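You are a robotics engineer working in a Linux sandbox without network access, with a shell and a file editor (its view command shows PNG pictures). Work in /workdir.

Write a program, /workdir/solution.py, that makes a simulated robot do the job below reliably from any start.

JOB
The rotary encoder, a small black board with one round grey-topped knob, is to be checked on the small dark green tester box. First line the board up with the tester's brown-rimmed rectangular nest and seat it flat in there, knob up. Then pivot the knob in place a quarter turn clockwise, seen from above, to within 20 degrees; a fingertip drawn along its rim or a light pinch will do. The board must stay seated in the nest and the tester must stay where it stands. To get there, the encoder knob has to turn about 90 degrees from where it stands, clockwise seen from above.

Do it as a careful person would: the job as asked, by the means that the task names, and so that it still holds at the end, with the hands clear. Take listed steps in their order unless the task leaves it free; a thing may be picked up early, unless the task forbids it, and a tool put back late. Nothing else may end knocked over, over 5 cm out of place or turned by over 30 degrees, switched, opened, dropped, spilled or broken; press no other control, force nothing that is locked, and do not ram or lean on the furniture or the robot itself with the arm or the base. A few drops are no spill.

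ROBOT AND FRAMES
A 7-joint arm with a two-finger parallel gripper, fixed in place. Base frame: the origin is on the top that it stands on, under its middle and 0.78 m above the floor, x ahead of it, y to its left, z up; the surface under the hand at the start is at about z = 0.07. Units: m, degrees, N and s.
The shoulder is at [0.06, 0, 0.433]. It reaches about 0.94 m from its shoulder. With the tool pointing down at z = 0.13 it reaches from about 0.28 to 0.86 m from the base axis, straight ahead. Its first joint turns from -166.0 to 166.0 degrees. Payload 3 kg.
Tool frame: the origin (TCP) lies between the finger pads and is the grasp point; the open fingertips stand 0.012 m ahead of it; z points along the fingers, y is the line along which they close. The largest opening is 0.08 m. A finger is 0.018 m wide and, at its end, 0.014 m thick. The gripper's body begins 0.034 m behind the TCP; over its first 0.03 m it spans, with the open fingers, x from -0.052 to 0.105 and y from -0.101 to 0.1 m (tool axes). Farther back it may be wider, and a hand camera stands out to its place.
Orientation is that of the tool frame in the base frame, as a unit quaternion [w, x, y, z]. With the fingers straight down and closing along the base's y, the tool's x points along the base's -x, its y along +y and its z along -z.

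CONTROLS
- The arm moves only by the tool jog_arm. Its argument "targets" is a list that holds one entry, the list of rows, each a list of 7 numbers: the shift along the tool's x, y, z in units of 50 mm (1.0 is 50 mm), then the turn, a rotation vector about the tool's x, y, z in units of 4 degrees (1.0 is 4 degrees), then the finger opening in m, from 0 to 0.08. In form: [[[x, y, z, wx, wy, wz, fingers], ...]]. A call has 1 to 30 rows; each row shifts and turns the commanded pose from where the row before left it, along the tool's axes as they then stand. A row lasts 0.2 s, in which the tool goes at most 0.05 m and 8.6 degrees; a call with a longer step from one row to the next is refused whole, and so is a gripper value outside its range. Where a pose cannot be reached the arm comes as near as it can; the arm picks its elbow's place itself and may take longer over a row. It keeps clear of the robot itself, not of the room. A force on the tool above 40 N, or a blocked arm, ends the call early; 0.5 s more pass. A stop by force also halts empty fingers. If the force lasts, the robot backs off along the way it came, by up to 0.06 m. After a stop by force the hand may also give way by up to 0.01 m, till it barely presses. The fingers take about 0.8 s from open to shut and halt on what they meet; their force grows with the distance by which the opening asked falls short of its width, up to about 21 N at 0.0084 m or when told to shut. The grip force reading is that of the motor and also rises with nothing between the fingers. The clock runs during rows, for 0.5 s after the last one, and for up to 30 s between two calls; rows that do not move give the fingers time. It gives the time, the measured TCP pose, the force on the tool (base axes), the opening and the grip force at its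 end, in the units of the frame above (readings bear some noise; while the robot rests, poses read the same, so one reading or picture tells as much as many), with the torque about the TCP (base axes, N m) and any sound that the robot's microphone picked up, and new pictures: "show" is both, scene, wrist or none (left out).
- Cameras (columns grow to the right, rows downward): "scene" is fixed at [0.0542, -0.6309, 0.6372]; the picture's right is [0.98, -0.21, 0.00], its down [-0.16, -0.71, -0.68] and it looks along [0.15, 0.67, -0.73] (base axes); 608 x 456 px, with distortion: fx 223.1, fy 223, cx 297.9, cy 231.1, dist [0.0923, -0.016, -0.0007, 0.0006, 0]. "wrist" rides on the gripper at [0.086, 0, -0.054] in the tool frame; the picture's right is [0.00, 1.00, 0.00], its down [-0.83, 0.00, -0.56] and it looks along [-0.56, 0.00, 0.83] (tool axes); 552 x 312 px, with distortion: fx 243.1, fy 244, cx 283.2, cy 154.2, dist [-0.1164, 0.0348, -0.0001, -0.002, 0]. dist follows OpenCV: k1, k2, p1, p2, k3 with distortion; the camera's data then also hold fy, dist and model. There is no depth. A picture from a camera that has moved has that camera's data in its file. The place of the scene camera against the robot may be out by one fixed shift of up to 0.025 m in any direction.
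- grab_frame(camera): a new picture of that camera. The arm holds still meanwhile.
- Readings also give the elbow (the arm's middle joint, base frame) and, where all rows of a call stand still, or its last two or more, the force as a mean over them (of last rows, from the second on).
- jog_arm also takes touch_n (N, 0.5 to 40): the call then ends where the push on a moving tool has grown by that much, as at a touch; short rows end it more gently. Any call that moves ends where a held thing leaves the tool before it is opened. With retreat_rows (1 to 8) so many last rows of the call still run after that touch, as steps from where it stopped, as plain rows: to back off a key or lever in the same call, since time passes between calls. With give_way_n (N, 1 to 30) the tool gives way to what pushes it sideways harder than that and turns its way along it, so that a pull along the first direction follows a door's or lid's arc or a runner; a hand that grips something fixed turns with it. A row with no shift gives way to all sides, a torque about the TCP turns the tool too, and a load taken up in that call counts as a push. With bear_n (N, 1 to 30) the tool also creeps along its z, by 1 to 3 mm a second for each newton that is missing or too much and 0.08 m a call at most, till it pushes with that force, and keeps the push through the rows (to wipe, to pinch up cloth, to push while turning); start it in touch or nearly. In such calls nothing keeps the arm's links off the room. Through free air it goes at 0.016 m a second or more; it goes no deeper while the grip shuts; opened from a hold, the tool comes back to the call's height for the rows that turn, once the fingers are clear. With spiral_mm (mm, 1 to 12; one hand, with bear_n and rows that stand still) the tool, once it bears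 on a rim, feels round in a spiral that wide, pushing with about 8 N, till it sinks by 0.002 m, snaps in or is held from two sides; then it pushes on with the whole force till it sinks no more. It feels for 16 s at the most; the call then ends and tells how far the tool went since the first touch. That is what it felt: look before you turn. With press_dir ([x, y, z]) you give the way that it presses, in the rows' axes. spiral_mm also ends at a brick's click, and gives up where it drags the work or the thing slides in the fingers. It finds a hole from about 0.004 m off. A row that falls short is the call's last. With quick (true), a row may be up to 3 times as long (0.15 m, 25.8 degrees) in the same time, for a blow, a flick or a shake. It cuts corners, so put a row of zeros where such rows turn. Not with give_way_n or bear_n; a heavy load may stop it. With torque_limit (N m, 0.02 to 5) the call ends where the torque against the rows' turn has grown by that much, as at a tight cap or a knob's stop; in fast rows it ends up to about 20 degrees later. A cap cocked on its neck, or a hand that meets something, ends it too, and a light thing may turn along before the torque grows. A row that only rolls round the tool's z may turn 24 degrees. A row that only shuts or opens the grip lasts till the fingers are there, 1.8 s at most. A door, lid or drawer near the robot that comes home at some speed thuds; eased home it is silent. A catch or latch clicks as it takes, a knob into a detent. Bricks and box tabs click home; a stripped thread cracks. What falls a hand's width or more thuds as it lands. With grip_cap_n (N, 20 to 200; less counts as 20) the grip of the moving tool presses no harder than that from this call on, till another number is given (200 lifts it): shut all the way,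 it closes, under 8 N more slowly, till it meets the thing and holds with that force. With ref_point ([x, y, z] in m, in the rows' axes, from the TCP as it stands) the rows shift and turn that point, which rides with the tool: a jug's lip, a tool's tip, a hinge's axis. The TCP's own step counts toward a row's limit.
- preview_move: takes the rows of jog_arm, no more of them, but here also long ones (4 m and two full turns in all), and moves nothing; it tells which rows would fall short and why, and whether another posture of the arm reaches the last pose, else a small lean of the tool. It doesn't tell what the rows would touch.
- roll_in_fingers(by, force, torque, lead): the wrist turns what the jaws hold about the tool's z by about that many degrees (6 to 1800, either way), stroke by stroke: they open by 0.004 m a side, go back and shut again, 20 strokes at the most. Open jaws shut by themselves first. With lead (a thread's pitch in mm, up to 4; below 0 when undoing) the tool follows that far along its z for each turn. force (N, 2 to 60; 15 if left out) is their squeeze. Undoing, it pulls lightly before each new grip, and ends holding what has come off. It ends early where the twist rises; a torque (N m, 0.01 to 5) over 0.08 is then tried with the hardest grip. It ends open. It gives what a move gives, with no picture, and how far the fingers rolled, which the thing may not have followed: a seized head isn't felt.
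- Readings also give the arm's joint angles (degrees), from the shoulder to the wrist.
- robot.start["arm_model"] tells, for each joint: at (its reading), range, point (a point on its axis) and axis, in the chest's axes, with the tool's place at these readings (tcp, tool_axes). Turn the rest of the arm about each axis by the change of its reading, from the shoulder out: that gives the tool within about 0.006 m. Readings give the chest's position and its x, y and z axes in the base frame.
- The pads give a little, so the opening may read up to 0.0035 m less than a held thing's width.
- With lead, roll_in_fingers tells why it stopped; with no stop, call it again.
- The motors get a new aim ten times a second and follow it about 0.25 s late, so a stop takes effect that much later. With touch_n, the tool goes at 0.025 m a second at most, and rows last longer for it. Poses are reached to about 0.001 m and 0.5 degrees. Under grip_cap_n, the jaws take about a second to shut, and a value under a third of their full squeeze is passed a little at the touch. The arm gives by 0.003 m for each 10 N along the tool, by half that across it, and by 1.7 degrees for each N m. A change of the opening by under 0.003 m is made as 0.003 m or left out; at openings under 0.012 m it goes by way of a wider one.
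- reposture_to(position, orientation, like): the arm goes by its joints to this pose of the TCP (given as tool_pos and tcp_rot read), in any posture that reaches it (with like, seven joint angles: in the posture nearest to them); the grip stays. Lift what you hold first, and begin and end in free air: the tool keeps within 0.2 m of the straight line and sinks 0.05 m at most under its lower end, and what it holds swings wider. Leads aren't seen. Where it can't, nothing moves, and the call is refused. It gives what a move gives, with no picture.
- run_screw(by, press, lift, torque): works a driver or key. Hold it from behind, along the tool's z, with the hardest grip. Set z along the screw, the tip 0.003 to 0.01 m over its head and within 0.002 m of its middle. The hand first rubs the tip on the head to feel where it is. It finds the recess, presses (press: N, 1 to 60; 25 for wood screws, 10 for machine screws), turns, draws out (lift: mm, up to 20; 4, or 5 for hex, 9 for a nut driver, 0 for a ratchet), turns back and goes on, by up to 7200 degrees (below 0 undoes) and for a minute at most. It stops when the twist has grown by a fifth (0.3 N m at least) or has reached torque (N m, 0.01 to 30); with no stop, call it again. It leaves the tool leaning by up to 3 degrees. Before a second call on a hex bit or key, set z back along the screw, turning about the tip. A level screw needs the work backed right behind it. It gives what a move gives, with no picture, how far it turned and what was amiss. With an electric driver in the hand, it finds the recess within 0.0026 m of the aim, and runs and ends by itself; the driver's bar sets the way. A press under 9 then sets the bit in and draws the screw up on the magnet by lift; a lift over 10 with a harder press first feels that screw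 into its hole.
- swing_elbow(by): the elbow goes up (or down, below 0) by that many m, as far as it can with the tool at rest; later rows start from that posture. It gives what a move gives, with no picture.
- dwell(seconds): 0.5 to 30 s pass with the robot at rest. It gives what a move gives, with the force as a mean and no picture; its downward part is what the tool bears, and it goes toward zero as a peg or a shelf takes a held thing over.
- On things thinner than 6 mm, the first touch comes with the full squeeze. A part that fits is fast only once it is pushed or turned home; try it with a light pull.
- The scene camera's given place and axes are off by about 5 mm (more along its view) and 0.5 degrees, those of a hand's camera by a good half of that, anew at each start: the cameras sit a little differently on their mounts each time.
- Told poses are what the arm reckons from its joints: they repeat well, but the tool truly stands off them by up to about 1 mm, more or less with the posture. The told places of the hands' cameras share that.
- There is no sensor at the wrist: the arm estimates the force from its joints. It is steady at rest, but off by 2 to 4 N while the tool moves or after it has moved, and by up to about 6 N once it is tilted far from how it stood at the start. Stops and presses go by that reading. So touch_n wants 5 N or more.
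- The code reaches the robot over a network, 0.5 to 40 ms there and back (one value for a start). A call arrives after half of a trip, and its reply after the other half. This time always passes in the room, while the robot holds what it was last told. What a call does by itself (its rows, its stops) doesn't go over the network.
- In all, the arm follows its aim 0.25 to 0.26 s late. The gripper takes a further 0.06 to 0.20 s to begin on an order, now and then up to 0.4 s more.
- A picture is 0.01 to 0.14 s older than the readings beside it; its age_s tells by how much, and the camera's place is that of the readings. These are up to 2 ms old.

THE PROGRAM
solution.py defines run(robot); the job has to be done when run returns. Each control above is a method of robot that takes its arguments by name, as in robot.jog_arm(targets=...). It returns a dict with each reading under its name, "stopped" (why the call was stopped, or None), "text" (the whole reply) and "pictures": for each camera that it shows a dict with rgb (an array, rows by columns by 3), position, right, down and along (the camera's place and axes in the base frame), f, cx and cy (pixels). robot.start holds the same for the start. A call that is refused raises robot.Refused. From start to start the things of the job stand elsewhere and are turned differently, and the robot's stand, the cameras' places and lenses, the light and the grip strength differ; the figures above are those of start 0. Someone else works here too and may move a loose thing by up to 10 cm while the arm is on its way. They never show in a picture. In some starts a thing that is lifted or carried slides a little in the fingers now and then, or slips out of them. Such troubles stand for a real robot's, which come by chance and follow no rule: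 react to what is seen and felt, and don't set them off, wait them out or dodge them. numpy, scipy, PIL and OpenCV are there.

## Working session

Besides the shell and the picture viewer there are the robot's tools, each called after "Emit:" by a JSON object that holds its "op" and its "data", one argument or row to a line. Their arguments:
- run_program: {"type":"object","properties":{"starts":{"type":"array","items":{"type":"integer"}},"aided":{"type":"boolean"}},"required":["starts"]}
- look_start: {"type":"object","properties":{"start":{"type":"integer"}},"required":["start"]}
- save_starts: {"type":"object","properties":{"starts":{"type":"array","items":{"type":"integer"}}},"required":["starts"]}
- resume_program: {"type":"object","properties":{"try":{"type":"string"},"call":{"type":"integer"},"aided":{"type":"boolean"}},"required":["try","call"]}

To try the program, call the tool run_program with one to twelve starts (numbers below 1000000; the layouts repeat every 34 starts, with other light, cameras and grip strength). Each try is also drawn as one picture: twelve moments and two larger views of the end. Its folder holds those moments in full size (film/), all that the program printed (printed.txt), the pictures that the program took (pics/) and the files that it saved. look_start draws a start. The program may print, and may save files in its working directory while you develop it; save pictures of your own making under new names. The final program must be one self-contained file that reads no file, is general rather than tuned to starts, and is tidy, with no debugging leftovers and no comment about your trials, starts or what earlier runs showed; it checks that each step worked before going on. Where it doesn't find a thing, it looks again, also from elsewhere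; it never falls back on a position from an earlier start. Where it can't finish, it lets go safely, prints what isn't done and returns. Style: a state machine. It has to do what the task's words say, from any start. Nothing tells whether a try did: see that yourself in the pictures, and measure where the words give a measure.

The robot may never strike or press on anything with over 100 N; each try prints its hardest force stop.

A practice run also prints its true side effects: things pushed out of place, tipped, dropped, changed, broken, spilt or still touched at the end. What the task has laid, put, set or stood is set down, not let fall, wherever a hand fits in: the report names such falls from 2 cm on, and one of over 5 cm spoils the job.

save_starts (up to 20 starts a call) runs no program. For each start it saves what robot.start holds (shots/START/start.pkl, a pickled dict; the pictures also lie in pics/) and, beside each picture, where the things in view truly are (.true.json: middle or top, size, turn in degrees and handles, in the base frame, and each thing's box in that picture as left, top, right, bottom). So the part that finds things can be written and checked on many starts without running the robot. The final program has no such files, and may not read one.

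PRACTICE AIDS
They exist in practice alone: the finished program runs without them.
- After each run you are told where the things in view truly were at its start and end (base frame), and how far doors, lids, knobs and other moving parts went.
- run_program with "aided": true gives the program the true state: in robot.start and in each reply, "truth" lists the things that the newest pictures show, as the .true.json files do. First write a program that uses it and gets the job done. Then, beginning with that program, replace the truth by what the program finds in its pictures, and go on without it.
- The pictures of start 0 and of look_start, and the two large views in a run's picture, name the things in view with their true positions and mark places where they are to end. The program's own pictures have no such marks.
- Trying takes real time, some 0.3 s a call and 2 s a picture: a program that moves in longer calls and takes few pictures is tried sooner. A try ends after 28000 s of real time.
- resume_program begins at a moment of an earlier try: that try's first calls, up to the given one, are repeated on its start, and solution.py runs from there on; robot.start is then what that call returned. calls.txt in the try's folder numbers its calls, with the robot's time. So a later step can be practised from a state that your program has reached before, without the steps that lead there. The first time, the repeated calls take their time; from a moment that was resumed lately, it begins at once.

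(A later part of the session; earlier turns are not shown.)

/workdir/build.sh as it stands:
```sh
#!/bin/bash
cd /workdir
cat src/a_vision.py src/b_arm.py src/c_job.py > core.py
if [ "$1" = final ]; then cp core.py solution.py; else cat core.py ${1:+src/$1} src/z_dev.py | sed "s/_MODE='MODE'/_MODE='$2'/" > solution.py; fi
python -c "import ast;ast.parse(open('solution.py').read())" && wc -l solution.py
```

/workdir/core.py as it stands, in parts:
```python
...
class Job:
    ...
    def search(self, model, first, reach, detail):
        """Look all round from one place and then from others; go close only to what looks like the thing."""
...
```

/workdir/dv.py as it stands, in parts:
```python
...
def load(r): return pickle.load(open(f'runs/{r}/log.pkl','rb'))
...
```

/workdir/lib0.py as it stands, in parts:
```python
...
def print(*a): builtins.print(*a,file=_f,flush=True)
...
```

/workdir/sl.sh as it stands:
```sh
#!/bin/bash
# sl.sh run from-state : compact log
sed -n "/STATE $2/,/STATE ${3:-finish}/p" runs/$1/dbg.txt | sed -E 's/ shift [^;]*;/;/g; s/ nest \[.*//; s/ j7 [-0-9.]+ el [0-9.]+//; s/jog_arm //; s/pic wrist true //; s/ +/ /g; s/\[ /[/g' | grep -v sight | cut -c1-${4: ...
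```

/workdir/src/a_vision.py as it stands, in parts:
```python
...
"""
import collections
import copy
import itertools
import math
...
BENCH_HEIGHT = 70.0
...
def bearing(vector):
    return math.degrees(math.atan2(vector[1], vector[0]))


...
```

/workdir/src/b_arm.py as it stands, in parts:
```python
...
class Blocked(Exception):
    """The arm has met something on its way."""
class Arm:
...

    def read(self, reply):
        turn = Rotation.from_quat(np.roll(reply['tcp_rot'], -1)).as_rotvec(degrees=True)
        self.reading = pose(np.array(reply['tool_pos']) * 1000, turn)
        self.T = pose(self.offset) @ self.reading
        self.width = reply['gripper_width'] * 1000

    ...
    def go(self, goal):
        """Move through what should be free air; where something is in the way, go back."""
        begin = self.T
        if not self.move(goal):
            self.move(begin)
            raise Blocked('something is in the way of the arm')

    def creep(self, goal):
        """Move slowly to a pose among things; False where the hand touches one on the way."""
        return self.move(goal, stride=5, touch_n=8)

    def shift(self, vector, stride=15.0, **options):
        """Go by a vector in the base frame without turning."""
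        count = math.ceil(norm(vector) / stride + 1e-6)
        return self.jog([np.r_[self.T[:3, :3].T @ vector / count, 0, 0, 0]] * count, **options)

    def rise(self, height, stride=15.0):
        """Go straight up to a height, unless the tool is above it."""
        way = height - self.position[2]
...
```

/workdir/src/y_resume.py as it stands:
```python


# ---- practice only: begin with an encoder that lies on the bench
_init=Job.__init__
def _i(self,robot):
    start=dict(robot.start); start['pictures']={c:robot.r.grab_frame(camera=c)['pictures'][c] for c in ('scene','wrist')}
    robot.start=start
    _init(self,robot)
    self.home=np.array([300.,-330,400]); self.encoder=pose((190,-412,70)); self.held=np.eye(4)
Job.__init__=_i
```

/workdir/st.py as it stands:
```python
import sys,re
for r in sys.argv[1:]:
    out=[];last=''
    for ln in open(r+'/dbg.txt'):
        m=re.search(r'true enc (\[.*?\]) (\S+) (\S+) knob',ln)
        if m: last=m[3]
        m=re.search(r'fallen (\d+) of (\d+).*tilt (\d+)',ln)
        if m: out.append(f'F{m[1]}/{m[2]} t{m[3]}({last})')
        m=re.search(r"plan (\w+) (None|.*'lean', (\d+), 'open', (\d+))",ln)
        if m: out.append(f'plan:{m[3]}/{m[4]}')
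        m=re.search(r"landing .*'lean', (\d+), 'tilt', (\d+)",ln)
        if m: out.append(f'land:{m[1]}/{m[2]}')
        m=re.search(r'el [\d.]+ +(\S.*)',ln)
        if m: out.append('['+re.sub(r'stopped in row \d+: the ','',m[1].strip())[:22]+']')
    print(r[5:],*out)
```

View /workdir/runs/023_start33/film.png

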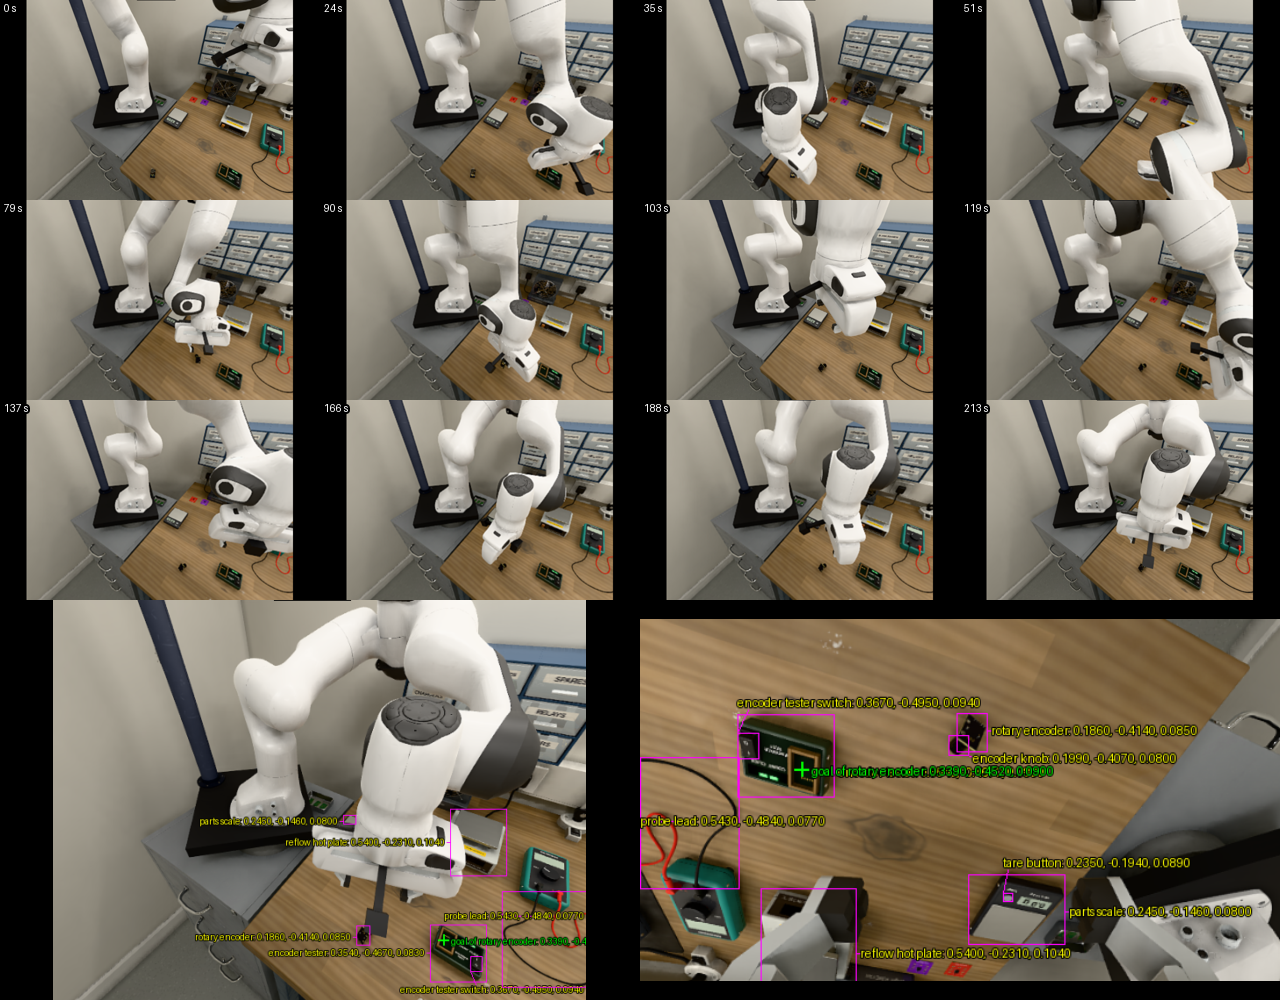

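```bash
cd /workdir && cat > el.py <<'E'
import glob,re,pickle,sys,numpy as np,math
np.set_printoptions(suppress=True,precision=0,linewidth=200)
def swivel(r):
    S=np.array([60,0,433.]); p=np.array(r['tool_pos'])*1000; E=np.array(r['elbow'])*1000
    W=p+[0,0,210]
    a=(W-S)/np.linalg.norm(W-S); left=np.cross([0,0,1],a); left/=np.linalg.norm(left); up=np.cross(a,left)
    return math.degrees(math.atan2((E-S)@left,(E-S)@up))
if __name__=='__main__':
  for d in sys.argv[1:]:
    try: L=pickle.load(open(d+'/log.pkl','rb'))
    except Exception as e: continue
    R=[(e['state'],e['reply']) for e in L if 'elbow' in e['reply'] and e['call']!='grab_frame']
    sw=np.array([swivel(r) for _,r in R]); J=np.array([r['joint angles'] for _,r in R]); E=np.array([r['elbow'] for _,r in R])*1000
    k=np.abs(sw).argmax()
    print(d[5:].ljust(12),len(R),'sw0 %d  min %d max %d'%(sw[0],sw.min(),sw.max()),R[k][0].ljust(12),'j1 %d..%d j3 %d..%d'%(J[:,0].min(),J[:,0].max(),J[:,2].min(),J[:,2].max()),'low el',E[E[:,2].argmin()])
E
python el.py runs/01[789]_start* runs/02*_start*
```

```text
017_start10  90 sw0 0  min -51 max 28 carry        j1 -124..-46 j3 -19..38 low el [ 197. -295.  409.]
017_start11  91 sw0 0  min -31 max 116 pick_up      j1 -96..-27 j3 -37..27 low el [ 170. -301.  371.]
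017_start13  89 sw0 0  min -48 max 17 carry        j1 -129..-47 j3 -14..52 low el [ 215. -281.  494.]
017_start15  62 sw0 0  min -9 max 16 calibrate    j1 -87..-37 j3 -26..18 low el [ 242. -218.  594.]
017_start16  78 sw0 0  min -41 max 13 put_down     j1 -125..-41 j3 -13..52 low el [ 243. -257.  517.]
017_start8   84 sw0 0  min -43 max 15 put_down     j1 -131..-28 j3 -8..50 low el [ 144. -316.  425.]
018_start51  34 sw0 0  min -23 max 3 line_up      j1 -96..-52 j3 -5..40 low el [  70. -279.  602.]
018_start52  46 sw0 0  min -19 max 4 calibrate    j1 -107..-55 j3 -6..36 low el [ 204. -237.  606.]
018_start53  41 sw0 0  min -24 max 9 calibrate    j1 -102..-55 j3 -6..34 low el [ 216. -281.  489.]
018_start54  35 sw0 0  min -17 max 9 calibrate    j1 -111..-53 j3 -11..29 low el [ 220. -254.  561.]
018_start55  32 sw0 0  min -22 max 8 lower        j1 -93..-50 j3 -11..30 low el [ 157. -300.  518.]
018_start56  31 sw0 0  min -23 max 1 inspect      j1 -96..-54 j3 -2..41 low el [ 218. -234.  598.]
018_start57  130 sw0 0  min -31 max 11 calibrate    j1 -113..-71 j3 -9..41 low el [ 174. -305.  413.]
018_start58  35 sw0 0  min -16 max 11 calibrate    j1 -96..-45 j3 -15..34 low el [ 218. -234.  597.]
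018_start59  44 sw0 0  min -22 max 3 calibrate    j1 -109..-57 j3 -5..39 low el [ 207. -256.  573.]
018_start60  31 sw0 -14  min -14 max 21 calibrate    j1 -71..3 j3 -37..11 low el [ 148. -265.  603.]
018_start61  36 sw0 0  min -23 max 7 calibrate    j1 -110..-50 j3 -7..44 low el [ 216. -237.  595.]
018_start62  63 sw0 0  min -31 max 6 look_over_tester j1 -97..-45 j3 -2..39 low el [ 156. -306.  492.]
019_start57  33 sw0 0  min -29 max 11 calibrate    j1 -113..-71 j3 -9..31 low el [ 173. -306.  418.]
019_start63  29 sw0 0  min -20 max 3 calibrate    j1 -105..-57 j3 -5..40 low el [ 202. -243.  599.]
019_start64  37 sw0 0  min -20 max 9 calibrate    j1 -110..-48 j3 -13..36 low el [ 220. -252.  565.]
019_start65  32 sw0 0  min -27 max 122 calibrate    j1 -108..-58 j3 0..34 low el [ 236. -273.  400.]
019_start66  41 sw0 0  min -39 max 6 inspect      j1 -102..-57 j3 -3..46 low el [ 214. -282.  493.]
019_start67  31 sw0 0  min -20 max 2 calibrate    j1 -119..-53 j3 -4..46 low el [ 205. -220.  626.]
019_start68  32 sw0 -14  min -14 max 17 calibrate    j1 -88..-5 j3 -34..9 low el [ 259. -181.  619.]
019_start69  33 sw0 0  min -24 max 2 calibrate    j1 -102..-57 j3 -3..41 low el [ 210. -255.  571.]
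019_start70  33 sw0 0  min -36 max 5 lower        j1 -98..-60 j3 -4..39 low el [ 212. -283.  494.]
019_start71  30 sw0 0  min -17 max 10 calibrate    j1 -45..14 j3 -13..32 low el [347.  35. 585.]
019_start77  29 sw0 0  min -21 max 5 calibrate    j1 -90..-54 j3 -7..32 low el [ 218. -255.  563.]
019_start80  37 sw0 0  min -16 max 7 calibrate    j1 -110..-51 j3 -10..33 low el [ 212. -233.  603.]
020_start20  144 sw0 0  min -22 max 15 look_over_tester j1 -100..-43 j3 -19..33 low el [ 245. -237.  559.]
020_start27  79 sw0 -31  min -31 max 33 calibrate    j1 -112..23 j3 -64..53 low el [ 305. -164.  573.]
020_start3   53 sw0 0  min -44 max 19 calibrate    j1 -104..-2 j3 -9..68 low el [349. -63. 572.]
020_start9   61 sw0 0  min -46 max 15 inspect      j1 -126..-61 j3 0..55 low el [ -12. -297.  548.]
021_start1   57 sw0 -5  min -19 max 17 carry        j1 -91..-10 j3 -21..20 low el [ 248. -229.  570.]
021_start20  97 sw0 0  min -58 max 5 put_down     j1 -132..-53 j3 -7..59 low el [  46. -313.  527.]
021_start22  61 sw0 0  min -56 max 19 carry        j1 -142..-36 j3 -15..60 low el [-103. -246.  572.]
021_start27  101 sw0 -31  min -31 max 33 calibrate    j1 -71..23 j3 -64..1 low el [ 305. -164.  572.]
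021_start33  208 sw0 -18  min -32 max 66 pick_up      j1 -133..9 j3 -63..52 low el [373. -46. 516.]
021_start4   67 sw0 0  min -25 max 58 calibrate    j1 -92..-50 j3 -8..27 low el [ 241. -270.  405.]
022_start22  60 sw0 0  min -56 max 2 carry        j1 -142..-54 j3 -3..60 low el [-104. -246.  572.]
022_start33  72 sw0 -18  min -18 max 21 calibrate    j1 -95..0 j3 -43..19 low el [ 270. -170.  616.]
023_start33  29 sw0 -1  min -32 max 77 find_encoder j1 -163..-72 j3 7..103 low el [380.   9. 497.]
```

```bash
cd /workdir && sed -n '84,92p' runs/023_start33/calls.txt | cut -c1-100; cp solution.py /tmp/keep.py; cat > solution.py <<'E'
import numpy as np, math
np.set_printoptions(suppress=True,precision=1,linewidth=200)
def show(n,r): print(n,r['time_s'],np.array(r['tool_pos'])*1000,r['tcp_rot'],np.array(r['joint angles']),np.array(r['elbow'])*1000,r['stopped'])
def run(robot):
    r=robot.start; show('start',r)
    def turn(a):
        r=robot.jog_arm(targets=[[[0,0,0,0,0,a/40,0.08]]*10]); show('turn',r); return r
    r=robot.swing_elbow(by=0.3); show('swing',r); print(r['text'][-400:])
    r=robot.swing_elbow(by=0.3); show('swing',r)
    for a in (70,70,70): r=turn(a)
    r=robot.swing_elbow(by=0.3); show('swing',r)
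    for a in (-70,-70,-70): r=turn(a)
    j=r['joint angles']; p=r['tool_pos']
    r=robot.reposture_to(position=p,orientation=r['tcp_rot'],like=[math.degrees(math.atan2(p[1],p[0])),j[1],0,j[3],0,j[5],j[6]]); show('rep',r); print(r['text'][-400:])
E
```

```text
84 141.2 s grab_frame
85 144.8 s jog_arm
86 144.9 s grab_frame
87 149.6 s jog_arm
88 149.6 s grab_frame
89 156.7 s jog_arm
90 156.8 s grab_frame
91 161.1 s jog_arm
92 161.1 s grab_frame
```

Emit:
{"op": "resume_program", "data": {
  "try": "023_start33",
  "call": 87,
  "aided": true
}}

```text
start 33: the program ran to its end; ended at 170 s after 10 calls; force stops 0; side effects: none; picture: runs/024_start33/film.png
truly, at the start (base frame, m): rotary encoder middle [0.069, -0.408, 0.077], turned -15.0 degrees; encoder nest top [0.339, -0.452, 0.09], turned -45.0 degrees; encoder knob middle [0.069, -0.411, 0.093], turned to 0.0 degrees (shut 0.0, open 360.0); hot plate switch middle [0.456, -0.256, 0.097], turned to -12.0 degrees (shut -12.0, open 12.0); encoder tester middle [0.354, -0.467, 0.083], turned -45.0 degrees; encoder tester switch middle [0.367, -0.495, 0.094], turned to 12.0 degrees (shut -12.0, open 12.0); tare button middle [0.235, -0.194, 0.089], slid to -0.0 (shut 0.0, open 0.002); reflow hot plate middle [0.54, -0.231, 0.104], turned -45.0 degrees; positioning module middle [0.576, -0.011, 0.36], turned -44.0 degrees; capacitor middle [0.523, 0.029, 0.437], turned -45.0 degrees; display module middle [0.616, -0.045, 0.293], turned -42.0 degrees; display module middle [0.578, -0.007, 0.293], turned -46.0 degrees; parts scale middle [0.245, -0.146, 0.08], turned -45.0 degrees; positioning drawer middle [0.614, -0.008, 0.37], slid to 0.0 (shut 0.0, open 0.115); motion sensor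 board middle [0.702, -0.135, 0.297], turned -37.0 degrees; meter dial middle [0.629, -0.361, 0.11], turned to -60.0 degrees (shut -60.0, open 60.0)
truly, at the end (base frame, m): rotary encoder middle [0.186, -0.414, 0.085], turned -63.0 degrees; encoder nest top [0.339, -0.452, 0.09], turned -45.0 degrees; encoder knob middle [0.199, -0.407, 0.08], turned to 1.1 degrees (shut 0.0, open 360.0); encoder tester switch middle [0.367, -0.495, 0.094], turned to 12.0 degrees (shut -12.0, open 12.0); encoder tester middle [0.354, -0.467, 0.083], turned -45.0 degrees; probe lead middle [0.543, -0.484, 0.077]; hot plate switch middle [0.456, -0.256, 0.097], turned to -12.0 degrees (shut -12.0, open 12.0); probe lead middle [0.611, -0.456, 0.08]; tare button middle [0.235, -0.194, 0.089], slid to -0.0 (shut 0.0, open 0.002); meter dial middle [0.629, -0.361, 0.11], turned to -60.0 degrees (shut -60.0, open 60.0); reflow hot plate middle [0.54, -0.231, 0.104], turned -45.0 degrees; multimeter middle [0.634, -0.356, 0.093], turned -45.0 degrees; parts scale middle [0.245, -0.146, 0.08], turned -45.0 degrees
truly, parts that move: encoder knob turns from 0 (shut) to 360 (open) degrees: 0 at the start, 0 to 1.1 on the way, 1.1 at the end; hot plate switch turns from -12 (shut) to 12 (open) degrees: -12 at the start, -12 to -12 on the way, -12 at the end; encoder tester switch turns from -12 (shut) to 12 (open) degrees: 12 at the start, 12 to 12 on the way, 12 at the end; tare button slides from 0 (shut) to 2 (open) mm: -0 at the start, -0 to -0 on the way, -0 at the end; positioning drawer slides from 0 (shut) to 115 (open) mm: 0 at the start, 0 to 0 on the way, 0 at the end; meter dial turns from -60 (shut) to 60 (open) degrees: -60 at the start, -60 to -60 on the way, -60 at the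 end; grey fan switch turns from -12 (shut) to 12 (open) degrees: -12 at the start, -12 to -12 on the way, -12 at the end
start 149.6 [ 338.9 -453.2  260.3] [0.0, 0.802, -0.597, 0.001] [-122.3   27.9   64.   128.9  -37.    44.2 -139.6] [  26.  -191.9  695. ] None
swing 151.0 [ 339.  -452.7  260.4] [0.001, 0.803, -0.596, 0.002] [ -94.7   14.9   35.9  130.8  -14.2   37.6 -155.2] [  96.  -149.1  721. ] None
27, 0.2604]
tcp_rot: [0.001, 0.803, -0.596, 0.002]
wrist_force: [0.8, 1.2, -1.6]
ft_torque: [-0.21, 0.02, 0.07]
gripper_width: 0.0801
grip_force: 0.1
joint angles: [-94.7, 14.9, 35.9, 130.8, -14.2, 37.6, -155.2]
elbow: [0.096, -0.1491, 0.721]
out of reach, approached as far as the arm can: row 1
chest position: [-0.0, -0.0001, 0.4331]
chest axes: [[1.0, 0.0, 0.0], [0.0, 1.0, 0.0], [0.0, 0.0, 1.0]]
swing 151.8 [ 338.7 -452.5  260.3] [0.001, 0.803, -0.596, 0.002] [ -94.8   15.    36.   130.8  -14.3   37.7 -155.1] [  96.1 -150.   720.9] None
turn 154.4 [ 338.4 -452.7  260.6] [0.0, -0.314, 0.949, -0.001] [-83.1  13.2  24.5 131.   -8.9  37.  -88.7] [ 111.2 -139.9  723. ] None
turn 156.9 [ 339.  -453.2  259.9] [0.001, 0.287, 0.958, -0.002] [-75.9  12.7  17.3 131.   -6.4  36.8 -20.5] [ 120.  -136.   723.9] None
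turn 159.4 [ 338.8 -453.   260. ] [0.002, 0.785, 0.62, 0.002] [-65.6  12.2   7.1 131.   -2.2  36.7  46.5] [ 130.1 -129.1  725. ] None
swing 160.2 [ 338.9 -452.9  259.9] [0.002, 0.784, 0.62, 0.001] [-65.6  12.2   7.1 131.   -2.2  36.7  46.4] [ 130.1 -129.1  725. ] None
turn 162.8 [ 338.8 -453.   260.2] [0.0, 0.286, 0.958, 0.002] [-75.1  12.7  16.5 130.7  -5.7  37.4 -21.1] [ 120.1 -136.1  724. ] None
turn 165.3 [ 338.6 -452.7  260.5] [0.001, -0.317, 0.948, -0.001] [-85.1  13.5  26.4 131.   -9.7  37.1 -88.6] [ 109.1 -142.1  722.8] None
turn 167.8 [ 338.9 -453.   261. ] [-0.001, 0.804, -0.594, 0.002] [ -92.7   14.6   34.   130.7  -13.1   37.7 -156.3] [  99.1 -148.1  722. ] None
rep 169.6 [ 339.  -453.5  261.4] [-0.002, 0.804, -0.595, 0.0] [ -57.4   12.1   -1.   130.7    0.7   37.2 -166. ] [ 138.1 -125.2  725. ] None
time_s: 169.6
tool_pos: [0.339, -0.4535, 0.2614]
tcp_rot: [-0.002, 0.804, -0.595, 0.0]
wrist_force: [0.4, 1.2, -1.5]
ft_torque: [-0.12, 0.05, 0.0]
gripper_width: 0.0801
grip_force: 0.0
joint angles: [-57.4, 12.1, -1.0, 130.7, 0.7, 37.2, -166.0]
elbow: [0.1381, -0.1252, 0.725]
chest position: [-0.0, -0.0001, 0.4331]
chest axes: [[1.0, 0.0, 0.0], [0.0, 1.0, 0.0], [0.0, 0.0, 1.0]]
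```

```bash
cd /workdir && python - <<'E'
def sub(p,a,b):
    s=open(p).read(); assert s.count(a)==1,(a,s.count(a)); open(p,'w').write(s.replace(a,b))
V,A,C='src/a_vision.py','src/b_arm.py','src/c_job.py'
sub(V,"import collections\n","import collections\nimport contextlib\n")
sub(A,'''    def read(self, reply):
''','''    def read(self, reply):
        self.reply = reply
''')
sub(A,'''            raise Blocked('something is in the way of the arm')
''','''            raise Blocked('something is in the way of the arm')
        if self.position[2] > BENCH_HEIGHT + 100:
            self.unwind()

    def unwind(self):
        """The elbow drifts to one side as the wrist turns to and fro: set it upright again."""
        position, orientation = self.reply['tool_pos'], self.reply['tcp_rot']
        _, shoulder, drift, elbow, _, wrist, roll = self.reply['joint angles']
        if shoulder > 5 and abs(drift) > 25:
            upright = [bearing(position), shoulder, 0, elbow, 0, wrist, roll]
            with contextlib.suppress(self.robot.Refused):
                self.read(self.robot.reposture_to(position=position, orientation=orientation, like=upright))
''')
E
./build.sh y_resume.py
```

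```text
1455 solution.py
```

Emit:
{"op": "resume_program", "data": {
  "try": "021_start33",
  "call": 60,
  "aided": true
}}

```text
start 33: the program ran to its end; ended at 305 s after 115 calls; force stops 0; side effects: none; picture: runs/025_start33/film.png
truly, at the start (base frame, m): rotary encoder middle [0.069, -0.408, 0.077], turned -15.0 degrees; encoder nest top [0.339, -0.452, 0.09], turned -45.0 degrees; encoder knob middle [0.069, -0.411, 0.093], turned to 0.0 degrees (shut 0.0, open 360.0); hot plate switch middle [0.456, -0.256, 0.097], turned to -12.0 degrees (shut -12.0, open 12.0); encoder tester middle [0.354, -0.467, 0.083], turned -45.0 degrees; encoder tester switch middle [0.367, -0.495, 0.094], turned to 12.0 degrees (shut -12.0, open 12.0); tare button middle [0.235, -0.194, 0.089], slid to -0.0 (shut 0.0, open 0.002); reflow hot plate middle [0.54, -0.231, 0.104], turned -45.0 degrees; positioning module middle [0.576, -0.011, 0.36], turned -44.0 degrees; capacitor middle [0.523, 0.029, 0.437], turned -45.0 degrees; display module middle [0.616, -0.045, 0.293], turned -42.0 degrees; display module middle [0.578, -0.007, 0.293], turned -46.0 degrees; parts scale middle [0.245, -0.146, 0.08], turned -45.0 degrees; positioning drawer middle [0.614, -0.008, 0.37], slid to 0.0 (shut 0.0, open 0.115); motion sensor board middle [0.702, -0.135, 0.297], turned -37.0 degrees; meter dial middle [0.629, -0.361, 0.11], turned to -60.0 degrees (shut -60.0, open 60.0)
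truly, at the end (base frame, m): rotary encoder middle [0.339, -0.452, 0.097], turned -44.0 degrees; encoder nest top [0.339, -0.452, 0.09], turned -45.0 degrees; encoder knob middle [0.337, -0.454, 0.113], turned to 92.8 degrees (shut 0.0, open 360.0); encoder tester switch middle [0.367, -0.495, 0.094], turned to 12.0 degrees (shut -12.0, open 12.0); encoder tester middle [0.354, -0.467, 0.083], turned -45.0 degrees; probe lead middle [0.543, -0.484, 0.077]; hot plate switch middle [0.456, -0.256, 0.097], turned to -12.0 degrees (shut -12.0, open 12.0); probe lead middle [0.611, -0.456, 0.08]; meter dial middle [0.629, -0.361, 0.11], turned to -60.0 degrees (shut -60.0, open 60.0); tare button middle [0.235, -0.194, 0.089], slid to -0.0 (shut 0.0, open 0.002); reflow hot plate middle [0.54, -0.231, 0.104], turned -45.0 degrees; multimeter middle [0.634, -0.356, 0.093], turned -45.0 degrees; parts scale middle [0.245, -0.146, 0.08], turned -45.0 degrees; test probe middle [0.707, -0.544, 0.077], turned -45.0 degrees; test probe middle [0.742, -0.509, 0.077], turned -45.0 degrees; power resistor middle [0.758, -0.458, 0.077], turned -45.0 degrees
truly, parts that move: encoder knob turns from 0 (shut) to 360 (open) degrees: 0 at the start, 0 to 92.8 on the way, 92.8 at the end; hot plate switch turns from -12 (shut) to 12 (open) degrees: -12 at the start, -12 to -12 on the way, -12 at the end; encoder tester switch turns from -12 (shut) to 12 (open) degrees: 12 at the start, 12 to 12 on the way, 12 at the end; tare button slides from 0 (shut) to 2 (open) mm: -0 at the start, -0 to -0 on the way, -0 at the end; positioning drawer slides from 0 (shut) to 115 (open) mm: 0 at the start, 0 to 0 on the way, 0 at the end; meter dial turns from -60 (shut) to 60 (open) degrees: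 -60 at the start, -60 to -60 on the way, -60 at the end; grey fan switch turns from -12 (shut) to 12 (open) degrees: -12 at the start, -12 to -12 on the way, -12 at the end
The board is seated and the knob is turned by 92 degrees clockwise.
look_round pick_up put_down find_again look_round grasp carry line_up lower inspect turn inspect finish
```

```bash
cd /workdir && python st.py runs/025_start33; python el.py runs/025_start33; python - <<'E'
import pickle,numpy as np,el
np.set_printoptions(suppress=True,precision=0,linewidth=200)
L=pickle.load(open('runs/025_start33/log.pkl','rb'))
for i,e in enumerate(L):
    if e['call']=='reposture_to' or (e['call']=='jog_arm' and e['state'] in('find_encoder',)):
        r=e['reply']; print(i,e['call'][:3],np.array(r['tool_pos'])*1000,np.array(r['joint angles']),round(el.swivel(r)))
E
./sl.sh 025_start33 put_down grasp 170 | head -44
```

```text
025_start33 F341/400 t119(119) plan:42/45 land:31/46 F313/353 t1(0)
025_start33  71 sw0 -1  min -27 max 51 pick_up      j1 -122..4 j3 -56..43 low el [340. -71. 585.]
6 rep [ 324. -441.  188.] [-67.  20.   8. 134.  -6.  26. -19.] -3
16 jog [ 354. -458.  259.] [-101.   19.   43.  128.  -21.   40. -135.] -14
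18 jog [ 339. -452.  260.] [-72.  12.  14. 131.  -4.  37.  60.] -3
20 jog [ 338. -452.  259.] [-72.  12.  14. 131.  -5.  37.  58.] -3
22 jog [ 340. -453.  259.] [-81.  13.  23. 131.  -9.  37. -12.] -6
24 jog [ 338. -452.  259.] [-92.  15.  33. 131. -13.  38. -83.] -9
25 rep [ 338. -452.  259.] [-57.  12.  -2. 131.   1.  36. -93.] 0
27 jog [ 339. -452.  261.] [ -64.   12.    6.  131.   -2.   37. -164.] -1
29 jog [ 212. -405.  260.] [-55.  -2. -15. 150.  -1.  32.  46.] 0
30 jog [ 206. -403.  260.] [-55.  -2. -15. 151.  -1.  32.  56.] -1
32 jog [ 205. -403.  261.] [-55.  -2. -15. 151.  -2.  31.  54.] -1
34 jog [ 206. -404.  260.] [-52.  -2. -18. 151.  -1.  32. -20.] -1
36 jog [ 205. -404.  260.] [-49.  -2. -21. 150.  -1.  32. -93.] -1
38 jog [ 206. -404.  260.] [ -46.   -2.  -24.  151.   -2.   31. -166.] -1
40 jog [ 206. -404.  261.] [-50.  -2. -20. 151.  -2.  32.  53.] -1
41 jog [ 206. -404.  260.] [-50.  -2. -20. 151.  -2.  32.  56.] -1
43 jog [ 205. -404.  260.] [-50.  -2. -20. 151.  -1.  31.  54.] -1
45 jog [ 205. -404.  260.] [-47.  -2. -23. 151.  -1.  32. -19.] -1
47 jog [ 205. -404.  260.] [-44.  -2. -26. 151.  -2.  31. -92.] -1
49 jog [ 205. -404.  260.] [ -41.   -2.  -29.  151.   -2.   32. -166.] -1
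51 jog [ 174. -422.  188.] [ -48.   12.  -25.  149.   15.   21. -127.] 6
STATE put_down
 landing (array([205. , -405. , 98.72]), 'lean', 31, 'tilt', 46)
 #65 t 236.1 p [199.7 -406.4 120. ] F [0.9, 0.5, -2.3] w 0.0135 27.3 
 #66 t 237.0 p [205.4 -404. 120.3] F [-0.9, 0.6, -1.4] w 0.0135 27.2 
 #67 t 240.3 p [206.1 -404.2 116.9] F [-0.2, -0.5, -2.6] w 0.0135 26.5 
 #68 t 242.7 p [205.4 -403.8 100.3] F [0.1, -0.8, -1.9] w 0.0135 27.3 
 #69 t 243.6 p [205.4 -403.8 100.2] F [0.0, -0.8, -1.8] w 0.0315 0.0 
STATE find_again
 #70 t 244.9 p [205.4 -403. 159. ] F [0.9, -0.5, -2.7] w 0.0315 0.0 
 #71 t 246.1 p [205.4 -403. 158.8] F [0.8, -0.6, -2.6] w 0.0801 0.0 
 #72 t 247.0 p [205.4 -403.5 187.9] F [0.1, -0.7, -2.3] w 0.0801 0.1 
 #73 t 248.7 p [175.5 -408.9 188.1] F [-0.4, -0.2, -1.3] w 0.0801 0.1 
 #74 enc [0.191, -0.41, 0.077] -66.0 0 knob [0.188, -0.412, 0.093] 1.8
 fit E like 0.63 at [303.18 -330.03 69.38] yaw 108.1 tilt 0.0;
 fit E like 0.51 at [303.55 -332.11 69.38] yaw -76.3 tilt 0.0;
 fit E like 0.64 at [305. -331.45 69.38] yaw 51.3 tilt 0.0;
 fit E like 0.63 at [306.84 -333.88 69.38] yaw 137.3 tilt 0.0;
 fit E like 0.58 at [188.21 -413.54 69.38] yaw 114.4 tilt 0.0;
 fit E like 0.59 at [188.13 -413.24 69.38] yaw 82.3 tilt 0.0;
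STATE look_round
 #75 t 253.0 p [177.6 -405.3 142.8] F [0.8, 0.4, -1.6] w 0.0801 0.0 
 #76 enc [0.191, -0.41, 0.077] -66.0 0 knob [0.188, -0.412, 0.093] 1.8
 #77 t 255.4 p [184.8 -411.3 143.5] F [0.3, 2.0, -1.6] w 0.0801 0.0 
 #78 enc [0.191, -0.41, 0.077] -66.0 0 knob [0.188, -0.412, 0.093] 1.8
 #79 t 258.0 p [183.5 -418.8 143.8] F [-0.1, 0.2, -0.8] w 0.0801 0.1 
 #80 enc [0.191, -0.41, 0.077] -66.0 0 knob [0.188, -0.412, 0.093] 1.8
 #81 t 260.4 p [176.1 -421.3 143.4] F [1.9, 0.8, -2.2] w 0.0801 0.0 
 #82 enc [0.191, -0.41, 0.077] -66.0 0 knob [0.188, -0.412, 0.093] 1.8
 fallen 313 of 353 knob [187.32 -412.83 92.3 ] tilt 1
STATE grasp
```

```bash
cd /workdir && mkdir -p old/src_v7 && cp src/*.py old/src_v7/ && ./build.sh final && python - <<'E'
import ast,re,collections
s=open('solution.py').read(); t=ast.parse(s)
words=collections.Counter(re.findall(r'[A-Za-z_]\w*',re.sub(r'#.*|"""[\s\S]*?"""','',s)))
print('once:',[w for w,c in words.items() if c==1 and (re.search(r'(def|class|import) '+w+r'\b',s) or re.search(r'^\s*(\w+, )*'+w+r'(, \w+)* = ',s,re.M) or re.search(r'self\.'+w+r'\b.* = ',s))])
for f in ast.walk(t):
    if isinstance(f,ast.FunctionDef):
        st={n.id for n in ast.walk(f) if isinstance(n,ast.Name) and isinstance(n.ctx,ast.Store)}|{a.arg for a in f.args.args}
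        ld={n.id for n in ast.walk(f) if isinstance(n,ast.Name) and isinstance(n.ctx,ast.Load)}
        u=st-ld-{'_','self'}
        if u: print(f.name,u)
print('long',[i for i,l in enumerate(s.split('\n'),1) if len(l)>120])
print(re.findall(r'.*(?:open\(|truth|pickle|print\(|start \d|trial|debug).*',s))
E
grep -n "#" solution.py | grep -v "^[0-9]*:# ---\|# ----"
```

```text
1380 solution.py
once: []
long []
["            print('Not done: %s; %s.' % (undone, self.trouble))", "            print('The board is seated and the knob is turned by %.0f degrees clockwise.' % self.turned)"]
19:# The encoder's frame: on the knob's axis where the board stands, y toward the pins.
26:# The tester's frame: the middle of the nest's floor, x toward the switch.
31:# The case, the nest and the switch as blocks: the middle, the half sizes and the height.
723:# The wrist turns freely this far to either side of a yaw that is set off from the arm's bearing.
876:# The encoder's lean when it lies on its side.
879:# The likeness from which a thing counts as recognised, as being where it was expected, and so if partly covered.
882:# How far a thing may be from where it is believed: along x, y and z, then about them.
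917:        self.empty_views = []     # pictures of the tester without the encoder, each with the nest's pose
919:        self.held = None          # the encoder's pose in the tool's frame
920:        self.spot = None          # where a held encoder can be put down
921:        self.first_mark = None    # the bearing of the knob's mark before it was turned
1226:        self.held = pose((0, -apply(held, (0, 0, 22))[1], 0)) @ held  # the fingers have centred the knob
1359:            # The board turns in the nest before the knob follows; turning back squares it again.
```

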